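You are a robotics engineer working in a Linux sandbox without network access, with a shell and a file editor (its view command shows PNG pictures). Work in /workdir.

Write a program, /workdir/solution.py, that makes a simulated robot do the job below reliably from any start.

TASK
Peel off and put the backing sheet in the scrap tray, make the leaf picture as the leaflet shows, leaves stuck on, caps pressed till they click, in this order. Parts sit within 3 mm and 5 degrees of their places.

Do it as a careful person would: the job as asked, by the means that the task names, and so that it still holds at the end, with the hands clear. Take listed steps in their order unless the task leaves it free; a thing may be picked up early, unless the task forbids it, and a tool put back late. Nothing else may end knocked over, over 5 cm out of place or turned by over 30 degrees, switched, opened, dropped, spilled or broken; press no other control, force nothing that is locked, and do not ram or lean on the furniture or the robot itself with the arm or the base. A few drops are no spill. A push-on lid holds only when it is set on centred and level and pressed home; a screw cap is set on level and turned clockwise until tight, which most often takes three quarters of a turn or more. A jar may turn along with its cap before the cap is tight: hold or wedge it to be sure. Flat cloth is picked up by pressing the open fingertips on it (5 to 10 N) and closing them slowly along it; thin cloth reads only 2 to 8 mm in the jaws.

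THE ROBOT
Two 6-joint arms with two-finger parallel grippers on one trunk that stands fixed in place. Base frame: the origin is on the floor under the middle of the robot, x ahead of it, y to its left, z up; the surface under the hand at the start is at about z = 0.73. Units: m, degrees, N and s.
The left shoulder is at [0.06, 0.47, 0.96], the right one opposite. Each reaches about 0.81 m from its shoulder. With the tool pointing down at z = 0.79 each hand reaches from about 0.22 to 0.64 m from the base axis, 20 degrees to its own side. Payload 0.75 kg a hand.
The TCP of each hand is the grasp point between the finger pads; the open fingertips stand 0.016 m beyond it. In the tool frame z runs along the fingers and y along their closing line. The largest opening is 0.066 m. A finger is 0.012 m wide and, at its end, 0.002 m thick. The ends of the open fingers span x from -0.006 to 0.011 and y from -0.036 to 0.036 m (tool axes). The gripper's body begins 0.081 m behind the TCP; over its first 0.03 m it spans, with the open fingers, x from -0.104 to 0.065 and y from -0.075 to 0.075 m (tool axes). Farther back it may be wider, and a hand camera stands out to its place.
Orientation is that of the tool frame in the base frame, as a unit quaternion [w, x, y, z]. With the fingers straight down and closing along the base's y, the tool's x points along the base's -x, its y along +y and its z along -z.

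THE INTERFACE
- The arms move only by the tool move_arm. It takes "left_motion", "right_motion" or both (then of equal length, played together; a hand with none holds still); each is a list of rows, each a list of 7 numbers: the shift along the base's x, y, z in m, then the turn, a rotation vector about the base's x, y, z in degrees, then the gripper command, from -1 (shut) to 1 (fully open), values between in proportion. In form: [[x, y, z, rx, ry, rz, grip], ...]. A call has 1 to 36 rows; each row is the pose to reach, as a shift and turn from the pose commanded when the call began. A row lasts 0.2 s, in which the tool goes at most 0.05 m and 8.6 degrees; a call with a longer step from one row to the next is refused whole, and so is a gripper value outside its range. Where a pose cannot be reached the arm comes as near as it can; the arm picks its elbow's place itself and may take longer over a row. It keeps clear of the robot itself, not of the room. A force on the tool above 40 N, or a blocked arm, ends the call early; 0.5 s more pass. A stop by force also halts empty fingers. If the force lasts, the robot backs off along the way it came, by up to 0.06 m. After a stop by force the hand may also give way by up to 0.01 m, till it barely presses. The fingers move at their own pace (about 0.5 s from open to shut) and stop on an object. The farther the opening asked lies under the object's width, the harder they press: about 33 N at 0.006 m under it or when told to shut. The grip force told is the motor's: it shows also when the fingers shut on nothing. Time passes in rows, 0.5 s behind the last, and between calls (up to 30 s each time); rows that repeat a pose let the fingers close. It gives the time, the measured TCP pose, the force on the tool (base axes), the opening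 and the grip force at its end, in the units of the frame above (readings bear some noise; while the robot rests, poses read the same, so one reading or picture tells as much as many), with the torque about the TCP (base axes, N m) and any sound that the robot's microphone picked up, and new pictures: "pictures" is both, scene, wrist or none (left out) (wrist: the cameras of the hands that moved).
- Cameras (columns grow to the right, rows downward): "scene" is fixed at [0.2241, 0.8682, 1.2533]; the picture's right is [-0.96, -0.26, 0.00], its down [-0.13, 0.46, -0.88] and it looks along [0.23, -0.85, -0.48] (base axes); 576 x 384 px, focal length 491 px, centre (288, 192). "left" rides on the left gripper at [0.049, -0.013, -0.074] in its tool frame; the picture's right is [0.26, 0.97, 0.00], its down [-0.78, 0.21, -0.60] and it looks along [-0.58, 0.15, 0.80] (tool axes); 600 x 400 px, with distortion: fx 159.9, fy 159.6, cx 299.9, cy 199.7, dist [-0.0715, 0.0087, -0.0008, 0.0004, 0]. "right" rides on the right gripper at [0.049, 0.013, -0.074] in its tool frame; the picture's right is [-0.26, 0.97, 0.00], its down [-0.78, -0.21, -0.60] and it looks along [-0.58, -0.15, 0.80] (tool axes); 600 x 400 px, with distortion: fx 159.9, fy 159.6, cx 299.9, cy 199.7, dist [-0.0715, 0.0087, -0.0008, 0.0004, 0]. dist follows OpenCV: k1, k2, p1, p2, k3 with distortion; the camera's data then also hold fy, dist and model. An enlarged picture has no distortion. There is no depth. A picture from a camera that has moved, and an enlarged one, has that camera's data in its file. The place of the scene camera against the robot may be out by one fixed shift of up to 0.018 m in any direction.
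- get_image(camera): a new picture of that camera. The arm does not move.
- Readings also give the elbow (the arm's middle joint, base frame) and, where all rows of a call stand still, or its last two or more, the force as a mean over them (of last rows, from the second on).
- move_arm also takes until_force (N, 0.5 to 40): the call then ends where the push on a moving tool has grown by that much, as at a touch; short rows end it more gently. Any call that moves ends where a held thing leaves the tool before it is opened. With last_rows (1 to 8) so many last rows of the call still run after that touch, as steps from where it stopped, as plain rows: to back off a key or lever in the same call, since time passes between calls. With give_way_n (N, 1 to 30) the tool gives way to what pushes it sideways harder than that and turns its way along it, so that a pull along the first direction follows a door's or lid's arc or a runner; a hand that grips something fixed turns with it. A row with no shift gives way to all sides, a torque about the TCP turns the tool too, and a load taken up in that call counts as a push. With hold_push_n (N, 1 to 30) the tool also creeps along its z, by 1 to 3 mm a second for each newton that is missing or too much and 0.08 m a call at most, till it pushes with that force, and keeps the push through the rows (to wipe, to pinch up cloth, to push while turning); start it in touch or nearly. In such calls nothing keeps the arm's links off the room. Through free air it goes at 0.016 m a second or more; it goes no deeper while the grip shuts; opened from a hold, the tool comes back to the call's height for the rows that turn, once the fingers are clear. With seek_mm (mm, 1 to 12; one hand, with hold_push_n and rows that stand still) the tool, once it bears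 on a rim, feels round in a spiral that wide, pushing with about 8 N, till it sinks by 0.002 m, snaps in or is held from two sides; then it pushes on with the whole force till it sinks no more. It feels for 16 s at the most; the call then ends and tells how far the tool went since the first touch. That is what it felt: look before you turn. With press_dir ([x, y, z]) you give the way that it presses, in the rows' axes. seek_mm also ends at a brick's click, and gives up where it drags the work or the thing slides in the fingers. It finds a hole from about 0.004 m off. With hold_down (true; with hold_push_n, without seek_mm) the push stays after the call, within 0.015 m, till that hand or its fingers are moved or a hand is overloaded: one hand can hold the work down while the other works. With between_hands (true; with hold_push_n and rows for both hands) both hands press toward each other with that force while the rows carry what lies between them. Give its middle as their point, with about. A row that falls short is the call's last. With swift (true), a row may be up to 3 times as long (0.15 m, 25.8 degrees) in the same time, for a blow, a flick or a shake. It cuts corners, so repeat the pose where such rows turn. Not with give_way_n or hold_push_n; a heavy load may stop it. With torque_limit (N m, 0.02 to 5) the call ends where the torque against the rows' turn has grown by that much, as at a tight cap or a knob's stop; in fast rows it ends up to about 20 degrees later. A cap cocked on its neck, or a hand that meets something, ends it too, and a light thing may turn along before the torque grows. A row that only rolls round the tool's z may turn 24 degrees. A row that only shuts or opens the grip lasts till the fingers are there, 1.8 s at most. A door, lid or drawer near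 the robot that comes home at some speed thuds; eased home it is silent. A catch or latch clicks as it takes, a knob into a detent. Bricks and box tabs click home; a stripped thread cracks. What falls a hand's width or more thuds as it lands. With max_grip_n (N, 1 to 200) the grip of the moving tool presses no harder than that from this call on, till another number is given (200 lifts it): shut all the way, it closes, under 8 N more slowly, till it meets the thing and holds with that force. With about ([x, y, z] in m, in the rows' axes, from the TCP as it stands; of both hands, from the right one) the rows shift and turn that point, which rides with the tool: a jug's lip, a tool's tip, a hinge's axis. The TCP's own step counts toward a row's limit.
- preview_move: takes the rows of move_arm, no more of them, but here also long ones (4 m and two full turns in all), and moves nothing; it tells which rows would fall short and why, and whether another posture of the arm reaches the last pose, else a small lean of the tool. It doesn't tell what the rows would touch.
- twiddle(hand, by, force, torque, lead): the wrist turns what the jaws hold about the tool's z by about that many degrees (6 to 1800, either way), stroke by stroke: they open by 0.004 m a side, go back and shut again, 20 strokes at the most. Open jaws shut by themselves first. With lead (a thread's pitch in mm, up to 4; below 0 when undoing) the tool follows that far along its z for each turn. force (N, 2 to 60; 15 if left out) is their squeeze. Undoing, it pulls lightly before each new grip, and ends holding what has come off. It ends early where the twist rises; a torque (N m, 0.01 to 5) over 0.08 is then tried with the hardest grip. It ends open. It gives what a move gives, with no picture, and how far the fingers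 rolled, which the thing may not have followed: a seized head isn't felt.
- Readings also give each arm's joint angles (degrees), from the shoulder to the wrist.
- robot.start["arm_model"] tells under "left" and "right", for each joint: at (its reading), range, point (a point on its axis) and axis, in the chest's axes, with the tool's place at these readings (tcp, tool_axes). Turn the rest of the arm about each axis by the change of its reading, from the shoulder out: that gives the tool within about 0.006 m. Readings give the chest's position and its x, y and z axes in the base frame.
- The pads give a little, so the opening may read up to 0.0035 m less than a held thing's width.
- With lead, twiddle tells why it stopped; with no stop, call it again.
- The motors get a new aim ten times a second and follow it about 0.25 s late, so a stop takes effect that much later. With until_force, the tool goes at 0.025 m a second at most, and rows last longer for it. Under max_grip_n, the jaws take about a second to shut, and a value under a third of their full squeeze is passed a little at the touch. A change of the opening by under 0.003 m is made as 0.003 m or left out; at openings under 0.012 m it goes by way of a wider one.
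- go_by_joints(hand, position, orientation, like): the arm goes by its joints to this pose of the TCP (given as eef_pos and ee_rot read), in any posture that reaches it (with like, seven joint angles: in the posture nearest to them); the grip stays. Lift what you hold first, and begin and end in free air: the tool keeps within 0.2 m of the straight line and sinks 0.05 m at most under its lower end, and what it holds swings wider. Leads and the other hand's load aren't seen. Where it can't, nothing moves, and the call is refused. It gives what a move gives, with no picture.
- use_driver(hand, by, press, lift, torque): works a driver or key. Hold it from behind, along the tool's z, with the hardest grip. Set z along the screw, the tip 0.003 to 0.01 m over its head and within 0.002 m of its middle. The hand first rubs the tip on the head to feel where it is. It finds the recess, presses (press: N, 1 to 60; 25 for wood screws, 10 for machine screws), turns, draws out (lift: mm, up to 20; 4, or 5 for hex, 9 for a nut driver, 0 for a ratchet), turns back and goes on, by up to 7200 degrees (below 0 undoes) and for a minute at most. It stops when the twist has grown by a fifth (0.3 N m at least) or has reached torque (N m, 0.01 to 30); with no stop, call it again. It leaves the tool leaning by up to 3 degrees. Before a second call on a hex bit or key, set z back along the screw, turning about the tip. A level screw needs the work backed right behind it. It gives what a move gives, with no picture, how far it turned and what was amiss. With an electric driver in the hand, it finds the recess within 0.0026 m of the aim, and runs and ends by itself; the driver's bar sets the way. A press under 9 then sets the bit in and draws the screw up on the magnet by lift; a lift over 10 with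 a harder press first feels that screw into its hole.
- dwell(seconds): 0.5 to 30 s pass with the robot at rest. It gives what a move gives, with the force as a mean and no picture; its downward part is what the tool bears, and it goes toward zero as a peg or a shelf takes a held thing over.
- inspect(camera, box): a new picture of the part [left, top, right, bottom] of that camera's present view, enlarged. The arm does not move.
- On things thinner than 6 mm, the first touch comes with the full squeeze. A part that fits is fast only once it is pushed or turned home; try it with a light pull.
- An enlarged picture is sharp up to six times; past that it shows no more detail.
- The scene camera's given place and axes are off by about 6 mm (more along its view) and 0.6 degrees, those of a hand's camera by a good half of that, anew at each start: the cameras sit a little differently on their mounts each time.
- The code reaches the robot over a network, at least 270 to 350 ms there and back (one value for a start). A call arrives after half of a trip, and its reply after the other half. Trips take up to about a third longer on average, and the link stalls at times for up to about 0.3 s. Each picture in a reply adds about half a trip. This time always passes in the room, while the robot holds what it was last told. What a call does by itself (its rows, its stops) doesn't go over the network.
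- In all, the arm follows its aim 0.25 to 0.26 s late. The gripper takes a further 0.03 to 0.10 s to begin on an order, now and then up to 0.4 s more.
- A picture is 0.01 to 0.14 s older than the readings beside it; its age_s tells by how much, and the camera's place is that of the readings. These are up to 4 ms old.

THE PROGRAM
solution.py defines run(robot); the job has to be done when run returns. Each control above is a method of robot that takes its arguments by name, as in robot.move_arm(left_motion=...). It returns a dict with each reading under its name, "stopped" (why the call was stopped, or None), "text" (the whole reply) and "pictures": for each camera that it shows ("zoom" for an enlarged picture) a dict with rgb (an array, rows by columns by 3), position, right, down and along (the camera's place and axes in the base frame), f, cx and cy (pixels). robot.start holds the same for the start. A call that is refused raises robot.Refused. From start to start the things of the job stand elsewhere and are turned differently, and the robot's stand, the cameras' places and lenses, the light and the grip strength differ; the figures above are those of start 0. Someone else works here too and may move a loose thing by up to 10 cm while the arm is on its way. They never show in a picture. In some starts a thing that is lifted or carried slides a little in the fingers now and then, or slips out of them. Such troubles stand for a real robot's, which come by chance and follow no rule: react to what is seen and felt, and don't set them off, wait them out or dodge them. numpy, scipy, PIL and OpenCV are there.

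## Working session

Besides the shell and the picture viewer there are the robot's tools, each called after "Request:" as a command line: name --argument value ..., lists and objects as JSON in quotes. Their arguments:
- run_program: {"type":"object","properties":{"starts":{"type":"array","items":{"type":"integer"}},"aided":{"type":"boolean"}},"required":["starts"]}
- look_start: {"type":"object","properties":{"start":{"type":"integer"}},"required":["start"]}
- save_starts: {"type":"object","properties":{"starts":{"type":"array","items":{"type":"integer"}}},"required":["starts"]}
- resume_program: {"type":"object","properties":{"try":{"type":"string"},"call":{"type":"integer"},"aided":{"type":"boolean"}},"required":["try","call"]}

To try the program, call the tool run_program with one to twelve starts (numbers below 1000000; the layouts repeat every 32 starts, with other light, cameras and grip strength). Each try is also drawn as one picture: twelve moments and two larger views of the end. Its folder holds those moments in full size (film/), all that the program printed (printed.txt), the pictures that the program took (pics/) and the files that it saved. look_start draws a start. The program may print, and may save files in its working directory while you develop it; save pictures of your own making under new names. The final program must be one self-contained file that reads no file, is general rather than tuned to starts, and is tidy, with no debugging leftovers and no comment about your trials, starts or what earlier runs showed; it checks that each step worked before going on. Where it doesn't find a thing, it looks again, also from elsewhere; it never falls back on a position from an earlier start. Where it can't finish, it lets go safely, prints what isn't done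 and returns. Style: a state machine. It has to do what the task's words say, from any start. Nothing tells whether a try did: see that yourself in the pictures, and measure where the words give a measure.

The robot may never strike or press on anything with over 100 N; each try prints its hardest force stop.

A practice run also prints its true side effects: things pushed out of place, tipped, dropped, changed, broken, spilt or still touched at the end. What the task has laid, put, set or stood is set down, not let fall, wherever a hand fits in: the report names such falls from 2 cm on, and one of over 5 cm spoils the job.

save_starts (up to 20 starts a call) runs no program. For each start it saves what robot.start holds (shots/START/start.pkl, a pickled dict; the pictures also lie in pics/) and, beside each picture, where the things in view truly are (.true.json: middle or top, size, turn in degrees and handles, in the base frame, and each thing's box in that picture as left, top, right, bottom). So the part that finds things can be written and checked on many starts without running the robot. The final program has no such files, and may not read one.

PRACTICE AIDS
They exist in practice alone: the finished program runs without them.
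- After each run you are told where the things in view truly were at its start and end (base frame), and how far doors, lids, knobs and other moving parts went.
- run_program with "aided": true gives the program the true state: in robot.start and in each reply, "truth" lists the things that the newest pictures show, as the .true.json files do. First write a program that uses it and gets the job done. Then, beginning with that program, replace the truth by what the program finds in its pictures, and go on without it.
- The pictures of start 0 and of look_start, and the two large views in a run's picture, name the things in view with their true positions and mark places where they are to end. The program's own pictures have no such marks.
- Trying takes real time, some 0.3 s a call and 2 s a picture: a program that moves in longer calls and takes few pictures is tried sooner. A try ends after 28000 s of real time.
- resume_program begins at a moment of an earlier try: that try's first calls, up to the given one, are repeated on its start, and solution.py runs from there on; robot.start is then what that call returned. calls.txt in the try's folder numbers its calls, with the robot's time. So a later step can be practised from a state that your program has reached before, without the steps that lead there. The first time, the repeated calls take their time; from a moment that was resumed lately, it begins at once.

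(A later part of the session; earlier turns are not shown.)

View /tmp/m.png

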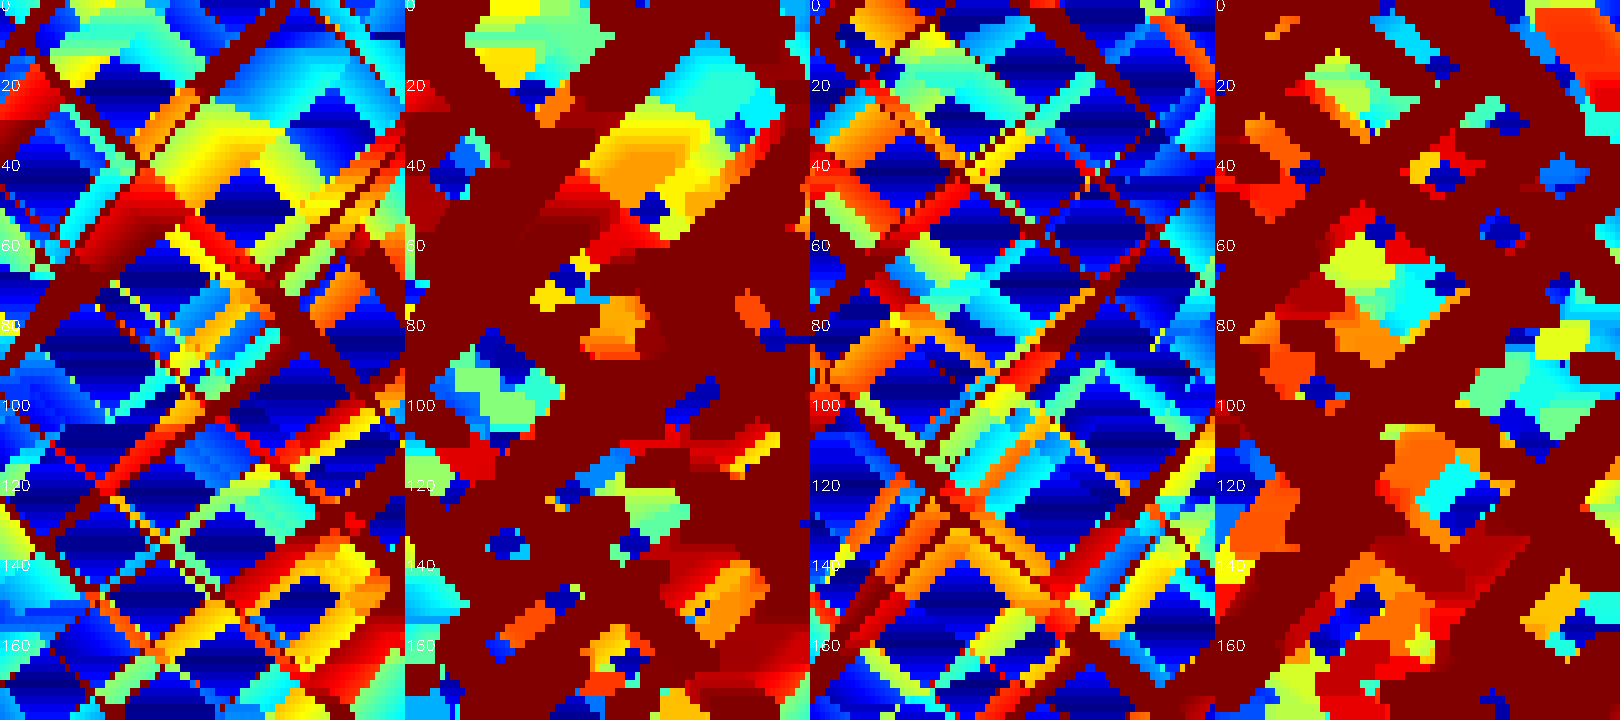

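```bash
cd /workdir; ls; cat build.sh; wc -l src/*; cat src/a_geom.py src/b_vision.py
```

```text
__pycache__
build.sh
dbg.py
dev.py
dev2.py
exp.py
fing.py
lab.py
masks.pkl
mont.py
pics
runs
shots
sim.py
solution.py
src
start0
t1.py
t2.py
t3.py
t4.py
t5.py
t6.py
t7.py
t8.py
tab.py
trk.py
vis.py
#!/bin/bash
cd /workdir; python - "$@" <<'P'
import sys,glob
parts=[open(f).read().strip('\n') for f in sorted(glob.glob('src/[a-y]_*.py'))+sys.argv[1:]]
open('solution.py','w').write('\n\n\n'.join(parts)+'\n')
P
python -m py_compile solution.py
  129 src/a_geom.py
  212 src/b_vision.py
  148 src/c_parts.py
  207 src/d_hand.py
  696 total
import cv2
import numpy as np
from scipy.ndimage import gaussian_filter1d
from scipy.spatial.transform import Rotation

MM = 0.001
DEG = np.pi / 180
UP = np.array([0.0, 0.0, 1.0])


# ---------------------------------------------------------------- geometry

def turn(vector):
    """Rotation matrix of a rotation vector (radians)."""
    return cv2.Rodrigues(np.asarray(vector, float))[0]


def turn_of(matrix):
    return Rotation.from_matrix(matrix).as_rotvec()


def unit(v):
    v = np.asarray(v, float)
    return v / np.maximum(np.linalg.norm(v, axis=-1, keepdims=True), 1e-12)


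def norm(v):
    return float(np.linalg.norm(v))


def wrap(angle, period=2 * np.pi):
    return (angle + period / 2) % period - period / 2


def bearing(v):
    return float(np.arctan2(v[1], v[0]))


def along(angle):
    return np.array([np.cos(angle), np.sin(angle), 0.0])


class Pose:
    """A place and an orientation; a @ b composes, pose(points) transforms."""

    def __init__(self, p=(0, 0, 0), R=None):
        self.p = np.array(p, float)
        self.R = np.eye(3) if R is None else np.array(R, float)

    @staticmethod
    def flat(x, y, z, yaw=0.0):
        return Pose((x, y, z), turn(UP * yaw))

    def __matmul__(self, other):
        return Pose(self.p + self.R @ other.p, self.R @ other.R)

    def __call__(self, points):
        return np.asarray(points, float) @ self.R.T + self.p

    def __sub__(self, other):
        """The shift and turn, in outer axes, that bring other here."""
        return np.r_[self.p - other.p, turn_of(self.R @ other.R.T)]

    def inverse(self):
        return Pose(-self.R.T @ self.p, self.R.T)

    def moved(self, twist):
        return Pose(self.p + twist[:3], turn(twist[3:]) @ self.R)

    def shifted(self, shift):
        return Pose(self.p + shift, self.R)

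    def raised(self, height):
        return self.shifted(UP * height)

    @property
    def yaw(self):
        return bearing(self.R[:, 0])

    @property
    def lean(self):
        """Angle between the z axis and the vertical."""
        return float(np.arccos(np.clip(self.R[2, 2], -1, 1)))


# ---------------------------------------------------------------- the arm

SHOULDER = {"left": np.array([0.06, 0.47, 0.96]), "right": np.array([0.06, -0.47, 0.96])}
UPPER_ARM = np.array([0.06, 0.0, 0.3])
FOREARM = 0.3
HAND_LENGTH = 0.1998
POINTING_DOWN = np.diag([-1.0, 1.0, -1.0])


def tool_axes(heading, tilt=0.0):
    """Fingers down, closing line level, then leaning by tilt toward heading."""
    return turn(UP * heading) @ turn([0, -tilt, 0]) @ POINTING_DOWN


def wrist_of(pose):
    return pose.p - HAND_LENGTH * pose.R[:, 2]


def joints_of(side, pose):
    """Waist, shoulder, elbow and the three wrist angles that give a tool pose."""
    w = wrist_of(pose) - SHOULDER[side]
    upper = norm(UPPER_ARM)
    span = np.clip(norm(w), 0.05, upper + FOREARM - 1e-7)
    line = np.arctan2(np.hypot(w[0], w[1]), w[2])
    at_shoulder = np.arccos((upper ** 2 + span ** 2 - FOREARM ** 2) / (2 * upper * span))
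    at_wrist = np.arccos((FOREARM ** 2 + span ** 2 - upper ** 2) / (2 * FOREARM * span))
    shoulder = line - at_shoulder - np.arctan2(UPPER_ARM[0], UPPER_ARM[2])
    forearm = line + at_wrist
    m = (turn(UP * bearing(w)) @ turn([0, forearm, 0])).T @ pose.R
    return np.array([bearing(w), shoulder, forearm - shoulder, np.arctan2(m[1, 2], m[0, 2]),
                     np.arccos(np.clip(m[2, 2], -1, 1)), np.arctan2(m[2, 1], -m[2, 0])])


def chain_of(side, q):
    """Tool pose at the joint angles q, and the twist of the tool per radian of each joint."""
    axes = ([0, 0, 1], [0, 1, 0], [0, 1, 0], [0, 0, 1], [0, 1, 0], [0, 0, 1])
    links = ([0, 0, 0], UPPER_ARM, [0, 0, FOREARM], [0, 0, 0], [0, 0, 0], [0, 0, HAND_LENGTH])
    pose, hinges = Pose(SHOULDER[side]), []
    for angle, axis, link in zip(q, axes, links):
        hinges.append((pose.p, pose.R @ axis))
        pose = pose @ Pose(R=turn(np.multiply(axis, angle))) @ Pose(link)
    return pose, np.array([np.r_[np.cross(a, pose.p - p), a] for p, a in hinges]).T


# ---------------------------------------------------------------- pictures

class View:
    """One picture with its lens; pose is the camera's (x right, y down, z along)."""

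    def __init__(self, picture, pose=None):
        self.rgb = picture["rgb"]
        self.colour = self.rgb.astype(np.float32)
        self.focal = np.array([picture["f"], picture.get("fy", picture["f"])], float)
        self.centre = np.array([picture["cx"], picture["cy"]], float) - 0.5
        self.dist = np.array(picture.get("dist", np.zeros(5)), float)
        self.size = np.array(self.rgb.shape[1::-1])
        u, _, v = np.linalg.svd(np.array([picture["right"], picture["down"], picture["along"]]).T)
        self.told = Pose(picture["position"], u @ v)
        self.pose = pose or self.told
        self.hidden = np.zeros(self.rgb.shape[:2], np.uint8)

    def _bend(self, x, y):
        k1, k2, p1, p2, k3 = self.dist
        r2 = x * x + y * y
        return (1 + r2 * (k1 + r2 * (k2 + r2 * k3)), 2 * p1 * x * y + p2 * (r2 + 2 * x * x),
                p1 * (r2 + 2 * y * y) + 2 * p2 * x * y)

    def pixels_of(self, local):
        """Pixels of points given in the camera's own frame."""
        z = np.maximum(local[..., 2], np.maximum(np.hypot(local[..., 0], local[..., 1]) / 3.2, 1e-6))
        x, y = local[..., 0] / z, local[..., 1] / z
        k, dx, dy = self._bend(x, y)
        return np.stack([x * k + dx, y * k + dy], -1) * self.focal + self.centre

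    def project(self, points):
        return self.pixels_of(self.pose.inverse()(points))

    def rays(self, pixels):
        seen = (np.asarray(pixels, float) - self.centre) / self.focal
        x, y = seen[..., 0], seen[..., 1]
        for _ in range(25):
            k, dx, dy = self._bend(x, y)
            x, y = (seen[..., 0] - dx) / k, (seen[..., 1] - dy) / k
        return np.stack([x, y, np.ones_like(x)], -1) @ self.pose.R.T

    def on_level(self, pixels, z):
        rays = self.rays(pixels)
        return self.pose.p + rays * ((z - self.pose.p[2]) / np.minimum(rays[..., 2:], -1e-3))

    def shows(self, pixels, margin=3):
        ok = np.all((pixels >= margin) & (pixels <= self.size - 1 - margin), axis=-1)
        at = np.clip(pixels, 0, self.size - 1).astype(int)
        return ok & (self.hidden[at[..., 1], at[..., 0]] == 0)

    def sample(self, pixels):
        at = pixels.astype(np.float32)
        return cv2.remap(self.colour, at[..., 0], at[..., 1], cv2.INTER_LINEAR, borderMode=cv2.BORDER_REPLICATE)

    def hide(self, corners, margin=0.002):
        """Masks the convex body with these corners."""
        local = self.pose.inverse()(corners)
        steps = np.linspace(0, 1, 7)[:, None, None, None]
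        pixels = self.pixels_of(local[:, None] * steps + local[None] * (1 - steps)).reshape(-1, 2)
        hull = cv2.convexHull(np.clip(pixels, -3000, 3000).astype(np.int32))
        cv2.fillConvexPoly(self.hidden, hull, 1)
        width = 2 * margin * self.focal[0] / max(np.linalg.norm(local, axis=1).mean(), 0.08)
        cv2.polylines(self.hidden, [hull], True, 1, max(1, int(width)))


class Edges:
    """Points on a body's visible edges, with their direction and outward side.

    The colour, weighted by contrast, grows outward across the edge."""

    def __init__(self, points, tangents, outward, contrast):
        self.points = np.asarray(points, float).reshape(-1, 3)
        self.tangents, self.outward, self.contrast = (
            np.broadcast_to(np.asarray(a, float), self.points.shape) for a in (tangents, outward, contrast))

    def parts(self):
        return self.points, self.tangents, self.outward, self.contrast

    def __add__(self, other):
        return Edges(*(np.vstack(pair) for pair in zip(self.parts(), other.parts())))

    def __getitem__(self, keep):
        return Edges(*(a[keep] for a in self.parts()))

    def placed(self, pose):
        return Edges(pose(self.points), self.tangents @ pose.R.T, self.outward @ pose.R.T, self.contrast)


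class Body:
    """Something with a pose to be fitted; spread holds the twists (columns) of one standard deviation.

    shape(eye) gives its edges, in its own frame, as they are seen from eye."""

    def __init__(self, pose, spread=None, shape=None):
        self.pose = pose
        self.spread = np.zeros((6, 0)) if spread is None else spread
        self.shape = shape
        self.support = 0.0
        self.in_sight = 0

    @property
    def match(self):
        """The share of the edges in sight that were found."""
        return self.support / max(self.in_sight, 1)

    @property
    def doubt(self):
        """Standard deviation of each of the six coordinates."""
        return np.linalg.norm(self.spread, axis=1)


def spread_of(shift=0.0, angle=0.0):
    """Spread with independent shifts along and turns about the outer axes."""
    sigma = np.r_[np.broadcast_to(shift, 3), np.broadcast_to(angle, 3)]
    return np.diag(sigma)[:, sigma > 0]


def lying(shift, yaw):
    return spread_of((shift, shift, 0), (0, 0, yaw))


def edge_candidates(view, pixels, normals, contrast, reach):
    """The four best steps in colour along each normal: their offsets (pixels) and strengths (0 to 1)."""
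    offsets = np.arange(-reach - 3, reach + 3.01, 0.5)
    line = pixels[:, None] + offsets[:, None] * normals[:, None]
    aside = 1.2 * np.c_[-normals[:, 1], normals[:, 0]][:, None]
    colours = (view.sample(line - aside) + view.sample(line) + view.sample(line + aside)) / 3
    slope = gaussian_filter1d(colours, 1.8, axis=1, order=1)
    step = 6 * (slope * contrast[:, None]).sum(-1)
    strength = (6 * slope / (gaussian_filter1d(colours, 3.0, axis=1) + 12) * contrast[:, None]).sum(-1)
    before, here, after = step[:, 5:-7], step[:, 6:-6], step[:, 7:-5]
    peak = (here >= before) & (here > after) & (here > 4) & view.shows(line[:, 6:-6], 1)
    where = offsets[6:-6] + 0.25 * (before - after) / np.minimum(before - 2 * here + after, -1e-6)
    strength = np.where(peak & (strength[:, 6:-6] > 0.08), strength[:, 6:-6], 0)
    best = np.argsort(-strength, axis=1)[:, :4]
    strength = np.take_along_axis(strength, best, 1)
    strength = np.minimum(strength / np.maximum(0.3, 0.6 * strength[:, :1]), 1)
    return np.take_along_axis(where, best, 1), strength


def fit_edges(views, bodies, carrier=None, tries=24):
    """Moves the bodies, and the carrier of the cameras, till their edges lie on those in the views.

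    Their poses and spreads are the prior and become the result. Returns the coordinates of the
    carrier's correction along its prior spread, and their covariance."""
    carrier = carrier or Body(Pose())
    everyone = [carrier] + list(bodies)
    priors = [b.pose for b in everyone]
    mounts = [carrier.pose.inverse() @ v.pose for v in views]
    ends = np.cumsum([0] + [b.spread.shape[1] for b in everyone])
    slots = [slice(a, b) for a, b in zip(ends, ends[1:])]
    z, covariance = np.zeros(ends[-1]), np.eye(ends[-1])
    rng = np.random.default_rng(0)

    def place():
        for body, prior, slot in zip(everyone, priors, slots):
            body.pose = prior.moved(body.spread @ z[slot])
        for view, mount in zip(views, mounts):
            view.pose = carrier.pose @ mount

    def measure(view, index, narrowing):
        body = everyone[index]
        edges = body.shape(body.pose.inverse()(view.pose.p)).placed(body.pose)
        local = view.pose.inverse()(edges.points)
        edges = edges[(local[:, 2] > 0.01) & view.shows(view.pixels_of(local))]
        if len(edges.points) == 0:
            return None
        pixels = view.project(edges.points)
        per_metre = np.stack([view.project(edges.points + 1e-5 * e) - pixels for e in np.eye(3)], -1) / 1e-5
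        tangents = unit(np.einsum("nij,nj->ni", per_metre, edges.tangents))
        normals = np.c_[tangents[:, 1], -tangents[:, 0]]
        normals *= np.sign(np.einsum("ni,nij,nj->n", normals, per_metre, edges.outward) + 1e-12)[:, None]
        pull = np.einsum("ni,nij->nj", normals, per_metre)
        rows = np.zeros((len(pixels), len(z)))
        for who, sign in ((0, -1), (index, 1)):
            arm = edges.points - everyone[who].pose.p
            rows[:, slots[who]] = sign * np.c_[pull, np.cross(arm, pull)] @ everyone[who].spread
        reach = np.clip(2.5 * narrowing * np.linalg.norm(rows, axis=1), 3, 70)
        where, strength = edge_candidates(view, pixels, normals, edges.contrast, int(reach.max()))
        strength = strength * (np.abs(where) <= reach[:, None])
        grain = np.full(len(pixels), np.clip(view.focal[0] / 700, 0.7, 1.3))
        return rows, where, strength, reach, grain, np.full(len(pixels), index)

    for narrowing in (1.0, 0.25, 0.0):
        found = [measure(v, i, narrowing) for v in views for i in range(1, len(everyone))]
        found = [f for f in found if f]
        if not found:
            break
        rows, where, strength, reach, grain, owner = (np.concatenate(a) for a in zip(*found))
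        each = np.arange(len(rows))

        def descend(step):
            for share in (1 / 3, 1 / 4, 1 / 6, 1 / 9, 1 / 14, 1 / 24, 0, 0):
                scale = np.maximum(reach * share, grain)
                fits = strength / (1 + ((where - (rows @ step)[:, None]) / scale[:, None]) ** 2) ** 2
                pick = fits.argmax(1)
                weighted = rows.T * (fits[each, pick] / scale ** 2 / 2)
                information = weighted @ rows + np.eye(len(z))
                step = np.linalg.solve(information, weighted @ where[each, pick] - z)
            return fits[each, pick].sum() - 0.5 * (z + step) @ (z + step), step, information, fits[each, pick]

        starts = [np.zeros(len(z))] + [0.9 * rng.normal(size=len(z)) for _ in range(tries * (narrowing == 1))]
        _, step, information, fits = max((descend(s) for s in starts), key=lambda result: result[0])
        z, covariance = z + step, np.linalg.inv(information)
        place()
        for index, body in enumerate(everyone):
            body.support, body.in_sight = float(fits[owner == index].sum()), int((owner == index).sum())
    for body, slot in zip(everyone, slots):
        body.spread = body.spread @ np.linalg.cholesky(covariance[slot, slot])
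    return z[slots[0]], covariance[slots[0], slots[0]]
```

```bash
cd /workdir; cat src/c_parts.py src/d_hand.py
```

```text
# ---------------------------------------------------------------- the parts

DARK_INSIDE = np.array([0.4, 0.4, 0.2])
FOIL_INSIDE = np.array([0.4, 0.0, -1.0])
MAT_INSIDE = np.array([0.9, 0.1, 0.0])

TABLE_Z = 0.730
BOARD_Z = 0.739
MAT_HALF = 0.105
PANEL_Z = 0.746
PANEL_HALF = 0.092
PANEL_THICK = 0.006
PIN_AT = 0.083
PIN_RADIUS = 0.0023
PIN_HEIGHT = 0.015
FRAME_THICK = 0.008
BAR_HALF = 0.006
WINDOW_HALF = 0.035
WINDOW_AT = BAR_HALF + WINDOW_HALF
CORNERS = np.array([(1, 1), (1, -1), (-1, 1), (-1, -1)], float)

FINGER_TIP = np.array([0.0034, 0.0, 0.016])
TIP_HALF = 0.0048


def square_edges(half, z, contrast, step=0.004, corner=0.003, centre=(0, 0)):
    run = np.linspace(corner - half, half - corner, int(2 * (half - corner) / step) + 1)[:, None]
    sides = [Edges(np.r_[centre, z] + half * along(a) + run * along(a + np.pi / 2), along(a + np.pi / 2), along(a),
                   contrast) for a in np.arange(4) * np.pi / 2]
    return sum(sides[1:], sides[0])


def crossing(points, eye, z):
    """Where the lines of sight through the points cross the level z."""
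    drop = points[:, 2:] - eye[2]
    return (eye + (points - eye) * (z - eye[2]) / np.where(np.abs(drop) < 1e-6, -1e-6, drop))[:, :2]


def silhouette(edges, eye, thick, solid):
    """The outline of a plate against its ground, from the edges of its top face (at z = 0)."""
    facing = ((eye - edges.points) * edges.outward).sum(1) > 0
    points = edges.points - UP * thick * facing[:, None]
    clear = np.ones(len(points), bool)
    for depth in (0, thick / 2, thick):
        clear &= ~solid(crossing(points + 0.0007 * edges.outward, eye, -depth))
    return Edges(points, edges.tangents, edges.outward, edges.contrast)[clear]


def rod_edges(foot, radius, heights, eye, contrast):
    """The two sides of an upright rod."""
    toward = (eye - foot) * [1, 1, 0]
    half_turn = np.arccos(min(radius / max(norm(toward), 1e-6), 1))
    sides = [Edges(foot + radius * along(a) + np.outer(heights, UP), UP, along(a), contrast)
             for a in bearing(toward) + np.array([half_turn, -half_turn])]
    return sides[0] + sides[1]


def mat_shape(eye):
    """The mat under the panel; its origin lies on the panel's top when the panel is in its place."""
    edges = square_edges(MAT_HALF, -PANEL_THICK - 0.0002, MAT_INSIDE)
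    return edges[np.abs(crossing(edges.points, eye, 0)).max(1) > PANEL_HALF + 0.004]


def panel_shape(eye):
    return square_edges(PANEL_HALF, 0, FOIL_INSIDE, 0.003)


def frame_solid(xy):
    return (np.abs(xy).max(1) < PANEL_HALF) & (np.abs(np.abs(xy) - WINDOW_AT).max(1) > WINDOW_HALF)


def frame_outline():
    edges = square_edges(PANEL_HALF, 0, DARK_INSIDE)
    for corner in CORNERS:
        window = square_edges(WINDOW_HALF, 0, DARK_INSIDE, corner=0.006, centre=corner * WINDOW_AT)
        edges += Edges(window.points, window.tangents, -window.outward, DARK_INSIDE)
    return edges


FRAME_OUTLINE = frame_outline()


def frame_shape(eye):
    """The frame; its origin is the middle of its top."""
    return silhouette(FRAME_OUTLINE, eye, FRAME_THICK, frame_solid)


def finger_shape(gap):
    """The edges of both fingertips that stand against the background, in the tool frame."""
    front, back = FINGER_TIP + [TIP_HALF, gap / 2, 0], FINGER_TIP + [-TIP_HALF, gap / 2, 0]
    lines = ((front, back - front, (0, -1, 1), np.linspace(0.2, 0.8, 6)),
             (back, 0.03 * np.array([-0.345, 0.093, -1]), (-0.5, -1, 0), np.linspace(0.1, 1, 12)),
             (front + [0, 0.0022, 0], 0.03 * np.array([0.207, 0.424, -1]), (1, 0.5, 0.5), np.linspace(0.08, 0.8, 12)))
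    edges = [Edges((start + np.outer(shares, run)) * mirror, unit(run) * mirror, unit(outward) * mirror, DARK_INSIDE)
             for start, run, outward, shares in lines for mirror in ([1, 1, 1], [1, -1, 1])]
    return lambda eye: sum(edges[1:], edges[0])


def finger_solids(gap):
    """Convex pieces that cover both fingers, in the tool frame."""
    blade = [(0.0082, 0, 0.016), (0.0082, 0.0022, 0.016), (-0.0014, 0, 0.016), (-0.0014, 0.0022, 0.016),
             (0.0215, 0.003, -0.046), (0.0215, 0.029, -0.046), (-0.023, 0.006, -0.046), (-0.023, 0.029, -0.046)]
    root = [(x, y, z) for x, z in ((0.018, -0.033), (0.0275, -0.038), (0.031, -0.048), (0.022, -0.072),
                                   (-0.028, -0.072), (-0.022, -0.043)) for y in (0.003, 0.03)]
    return [(np.array(piece) + [0, gap / 2, 0]) * [1, side, 1] for piece in (blade, root) for side in (1, -1)]


def nominal_mount(side):
    s = 1 if side == "left" else -1
    u, _, v = np.linalg.svd(np.array([[0.2564 * s, 0.9666, 0], [-0.7758, 0.2056 * s, -0.5966],
                                      [-0.5765, 0.1533 * s, 0.8025]]).T)
    return Pose((0.0486, -0.0129 * s, -0.074), u @ v)


LEAF_THICK = 0.006
LEAF_STAND_Z = 0.747
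NARROW_LEAF = MM * np.array([
    (-21.4, -17.8), (-22.4, -14.5), (-23.7, -9.6), (-22.2, -7), (-21, -1.8), (-21.7, 0), (-25.8, 1.6), (-17.8, 5.4),
    (-18, 6.8), (-20, 7.1), (-27.8, 5.6), (-28, 6.6), (-25.2, 8.2), (-19.7, 9.4), (-14.8, 9), (-15, 17.6),
    (-8.2, 19.2), (-0.4, 24), (4.8, 25), (5.6, 21.9), (6.4, 21.4), (12.6, 21.6), (19.2, 23), (18.2, 20),
    (23.8, 15.6), (28, 13.6), (23.5, 10.3), (22, 6.4), (14.8, 4.2), (14.1, 3.2), (19.7, -0.4), (22.2, -2.6),
    (22.3, -5.7), (24, -9.2), (23.8, -13.4), (12.2, -15), (4.9, -12), (4.3, -13.1), (3.4, -21.4), (1.9, -25),
    (-6.2, -22.4), (-8.8, -23.2), (-13.1, -14), (-17, -16.2), (-20, -18.2)])
BROAD_LEAF = MM * np.array([
    (10.2, -27.7), (2.4, -27), (-0.6, -27.8), (-2.9, -23.1), (-7.4, -19), (-8.2, -20), (-9.7, -26), (-13.2, -13.8),
    (-20.9, -15.2), (-24.4, -14.8), (-26, -13), (-19.6, -12.8), (-15, -11.2), (-19.4, -10.4), (-25, -8.5),
    (-24.8, -7.3), (-22, -6), (-21.6, -4), (-26.4, 3.2), (-25.8, 6.7), (-26.1, 12.5), (-23.7, 11.4), (-18.8, 10.6),
    (-15.8, 20.5), (-13.6, 20.1), (-5.4, 27.9), (-3.5, 23.8), (-0.8, 20.7), (-1.2, 12.3), (3.1, 16), (7.6, 19.5),
    (10.5, 17.8), (16.6, 18.5), (17.6, 14.3), (16.9, 11.6), (17.3, 7.7), (11, 0.8), (11.2, -0.6), (14.7, -0.3),
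    (19.6, -1.2), (23, -4.8), (25.8, -5.4), (26.4, -6.8), (21.2, -12.6), (18.9, -14), (18.9, -15.4), (20.7, -17.8),
    (10.4, -18.4), (8.1, -19.5), (8.2, -21.6)])

# The leaflet's picture, in its order: colour, outline, window of the frame, turn.
DESIGN = (("red", NARROW_LEAF, (1, 1), 25 * DEG),
          ("green", BROAD_LEAF, (1, -1), -25 * DEG),
          ("orange", BROAD_LEAF[::-1] * [1, -1], (-1, 1), 40 * DEG),
          ("purple", NARROW_LEAF[::-1] * [1, -1], (-1, -1), -35 * DEG))


def polygon_edges(corners, contrast, step=0.0018):
    """Edges along a clockwise polygon at z = 0."""
    pieces = []
    corners = np.c_[corners, np.zeros(len(corners))]
    for start, end in zip(corners, np.roll(corners, -1, 0)):
        count = int(norm(end - start) / step)
        shares = (np.arange(count)[:, None] + 0.5) / max(count, 1)
        pieces.append(Edges(start + (end - start) * shares, unit(end - start), np.cross(UP, unit(end - start)), contrast))
    return sum(pieces[1:], pieces[0])
# ---------------------------------------------------------------- the hands

OPENING = 0.066
OFFSET_SIGMA = np.array([1.2, 1.2, 1.8, 3.0, 2.0, 2.5]) * DEG
PLAY_SIGMA = np.array([0.08, 0.2, 0.2, 0.25, 0.3, 0.4]) * DEG
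SHIFT_SIGMA = np.array([0.005, 0.005, 0.002])
SCATTER = np.array([0.055, 0.13, 0.25, 0.1, 0.18, 0.12]) * DEG
FINGER_BOX = [210, 100, 390, 220]


class Link:
    """The robot and its newest readings."""

    def __init__(self, robot):
        self.robot = robot
        self.readings = dict(robot.start)

    def call(self, control, **arguments):
        reply = getattr(self.robot, control)(**arguments)
        self.readings.update(reply)
        return reply


def friction(joints):
    """How far each joint trails its aim while it slides."""
    reach = np.sin(joints[1] + 0.2) + np.sin(joints[1] + joints[2])
    return np.array([0.12, 0.2 + 0.43 * reach, 0.5, 0.17, 0.25, 0.12]) * DEG - 0.8 * SCATTER


def heading_of(pose):
    return bearing(np.cross(pose.R[:, 1], UP))


def between(start, end, share):
    """A pose on the way from start to end; the hand never turns through facing the robot."""
    a, b = heading_of(start), heading_of(end)
    first, last = turn(-UP * a) @ start.R, turn(-UP * b) @ end.R
    rest = turn(share * turn_of(last @ first.T)) @ first
    return Pose(start.p + share * (end.p - start.p), turn(UP * (a + share * (b - a))) @ rest)


def tips_at(point, heading, tilt=0.0):
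    """The tool pose that puts the middle of the fingertips at the point."""
    axes = tool_axes(heading, tilt)
    return Pose(point - axes @ FINGER_TIP, axes)


class Hand:
    """One arm with its gripper and camera.

    The joints' readings are off by a fixed part and by play; both are estimated from pictures, so that
    pose is where the tool truly is. Friction makes each joint trail its aim; lag holds by how much, for
    either direction, and is learnt from the readings."""

    def __init__(self, link, side):
        self.link, self.side = link, side
        self.mount = Body(nominal_mount(side), spread_of(0.003, 0.004))
        self.error = np.zeros(15)
        self.covariance = np.diag(np.r_[OFFSET_SIGMA, PLAY_SIGMA, SHIFT_SIGMA] ** 2)
        self.joints = joints_of(side, self._read_pose())
        self.aim = self.joints.copy()
        self.sag = np.zeros(6)
        self.grip = 1.0

    def reading(self, name):
        return self.link.readings[f"{self.side}_{name}"]

    def _read_pose(self):
        return Pose(self.reading("eef_pos"), Rotation.from_quat(np.roll(self.reading("ee_rot"), -1)).as_matrix())

    @property
    def gap(self):
        return self.reading("finger_gap")

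    @property
    def pose(self):
        return chain_of(self.side, self.joints + self.error[:6] + self.error[6:12])[0].shifted(self.error[12:])

    def joints_for(self, pose):
        return joints_of(self.side, pose.shifted(-self.error[12:])) - self.error[:6] - self.error[6:12]

    def strain(self, pose):
        """0 where the arm takes this pose with ease, 1 at the limit of a joint."""
        _, shoulder, elbow, roll, pitch, twist = self.joints_for(pose) / DEG
        return max(0, (shoulder - 52) / 16, (55 - elbow) / 27, (elbow - 140) / 25, (abs(roll) - 40) / 40,
                   (25 - pitch) / 13, (pitch - 100) / 20, (abs(twist) - 135) / 30)

    def outward(self, point):
        return bearing(point - SHOULDER[self.side])

    def _moved_to(self, joints):
        """Takes new joint readings; the further a joint went, the less is known of its play."""
        travel = np.abs(joints - self.joints)
        kept = np.exp(-travel / (3 * DEG))
        fade = np.r_[np.ones(6), kept, np.ones(3)]
        noise = np.r_[travel * 0.002 * DEG, PLAY_SIGMA ** 2 * (1 - kept ** 2), np.zeros(3)]
        self.error *= fade
        self.covariance = self.covariance * np.outer(fade, fade) + np.diag(noise)
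        self.joints = joints

    def _play(self, aims, **options):
        """Runs rows that take the joints' aim through these values."""
        start = chain_of(self.side, self.aim)[0]
        twists = [chain_of(self.side, aim)[0] - start for aim in aims]
        rows = [[*map(float, t[:3]), *map(float, t[3:] / DEG), float(self.grip)] for t in twists]
        reply = self.link.call("move_arm", **{f"{self.side}_motion": rows}, **options)
        self.aim = aims[-1]
        self._moved_to(joints_of(self.side, self._read_pose()))
        return reply

    def _drive(self, path, trust, **options):
        """Takes the joints along the path, aiming ahead of each moving one by its friction."""
        here, aims = self.joints, []
        lead = np.zeros(6)
        for joints in path:
            going = np.abs(joints - here) > 0.01 * DEG
            lead = np.where(going, np.sign(joints - here) * friction(joints), lead)
            here = np.where(going, joints, here)
            aims.append(here + self.sag + lead)
        reply = self._play(aims, **options)
        self.sag += trust * (here - self.joints)
        return reply

    def move(self, *goals, step=0.02):
        """Goes along straight lines through the goals, easing into the last."""
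        path, start = [], self.pose
        for goal in goals:
            swing = abs(heading_of(goal) - heading_of(start)) + norm(goal.R[2] - start.R[2])
            count = int(max(norm(goal.p - start.p) / step, swing / (6 * DEG))) + 1
            shares = np.r_[np.arange(1, count), count - np.array([0.4, 0.12, 0])] / count
            path += [self.joints_for(between(start, goal, share)) for share in shares]
            start = goal
        for rows in np.array_split(path, len(path) // 25 + 1):
            self._drive(rows, 0.9)

    def miss(self, goal, point, weights):
        """The weighted shift of a point of the tool, and turn, that are left to go."""
        return np.r_[goal(point) - self.pose(point), (goal - self.pose)[3:]] / weights

    def nudge(self, goal, point, weights):
        """One small step toward the goal, made with as few joints as will do: each brings its scatter."""
        pose, jacobian = chain_of(self.side, self.joints)
        effect = np.vstack([jacobian[:3] + np.cross(jacobian[3:].T, pose.R @ point).T, jacobian[3:]]) / weights[:, None]
        wanted, best = self.miss(goal, point, weights), (np.inf, None)
        for used in np.ndindex((2,) * 6):
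            columns = effect * used
            step = np.linalg.solve(columns.T @ columns + 1000 * np.eye(6), columns.T @ wanted)
            left = norm(wanted - effect @ step)
            cost = left ** 2 + 100 * max(left - 0.7, 0) + norm(columns * SCATTER) ** 2
            if cost < best[0]:
                best = (cost, step)
        return self._drive([self.joints + best[1]], 0.35)

    def settle(self, goal, point=FINGER_TIP, across=0.0007, height=0.001, angle=1.0 * DEG, tries=10):
        """Steps a point of the tool to the goal, within these tolerances."""
        weights = np.array([across, across, height, angle, angle, angle])
        for _ in range(tries):
            if norm(self.miss(goal, point, weights)) < 1:
                return True
            self.nudge(goal, point, weights)
        return norm(self.miss(goal, point, weights)) < 1

    def open_to(self, gap):
        self.grip = 2 * gap / OPENING - 1
        return self._drive([self.joints] * 2, 0)

    def _view(self, picture):
        view = View(picture)
        view.pose = self.pose @ self.mount.pose @ nominal_mount(self.side).inverse() \
            @ chain_of(self.side, self.joints)[0].inverse() @ view.told
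        for solid in finger_solids(self.gap):
            view.hide(self.pose(solid))
        return view

    def picture(self):
        picture = self.link.call("get_image", camera=self.side)["pictures"][self.side]
        self._moved_to(joints_of(self.side, View(picture).told @ nominal_mount(self.side).inverse()))
        self.wide = self._view(picture)
        return self.wide

    def zoom(self, points):
        """An enlarged picture that shows the points; it follows a plain picture from the same place."""
        pixels = self.wide.project(points)
        low, high = pixels.min(0), pixels.max(0)
        half = np.clip(np.max((high - low) / self.wide.size) * 0.5, 1 / 12, 0.5) * self.wide.size
        middle = np.clip((low + high) / 2, half, self.wide.size - half)
        box = [int(v) for v in np.r_[middle - half, middle + half]]
        return self._view(self.link.call("inspect", camera=self.side, box=box)["pictures"]["zoom"])

    def calibrate(self):
        """Finds how the camera sits on the hand, from where it sees the fingertips."""
        view = View(self.link.call("inspect", camera=self.side, box=FINGER_BOX)["pictures"]["zoom"])
        view.pose = self.mount.pose @ Pose(R=self.wide.told.R.T @ view.told.R)
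        mount, fingers = Body(self.mount.pose, self.mount.spread), Body(Pose(), None, finger_shape(self.gap))
        fit_edges([view], [fingers], mount)
        if fingers.match > 0.6:
            self.mount = mount
        return fingers.match > 0.6

    def fit(self, views, bodies):
        """Fits the bodies and this hand's own pose to its views."""
        jacobian = chain_of(self.side, self.joints)[1]
        root = np.linalg.cholesky(self.covariance)
        carrier = Body(self.pose, np.hstack([jacobian, jacobian, np.eye(6, 3)]) @ root)
        step, covariance = fit_edges(views, bodies, carrier)
        self.error += root @ step
        self.covariance = root @ covariance @ root.T + np.diag(np.r_[np.zeros(6), (0.25 * PLAY_SIGMA) ** 2, np.zeros(3)])
```

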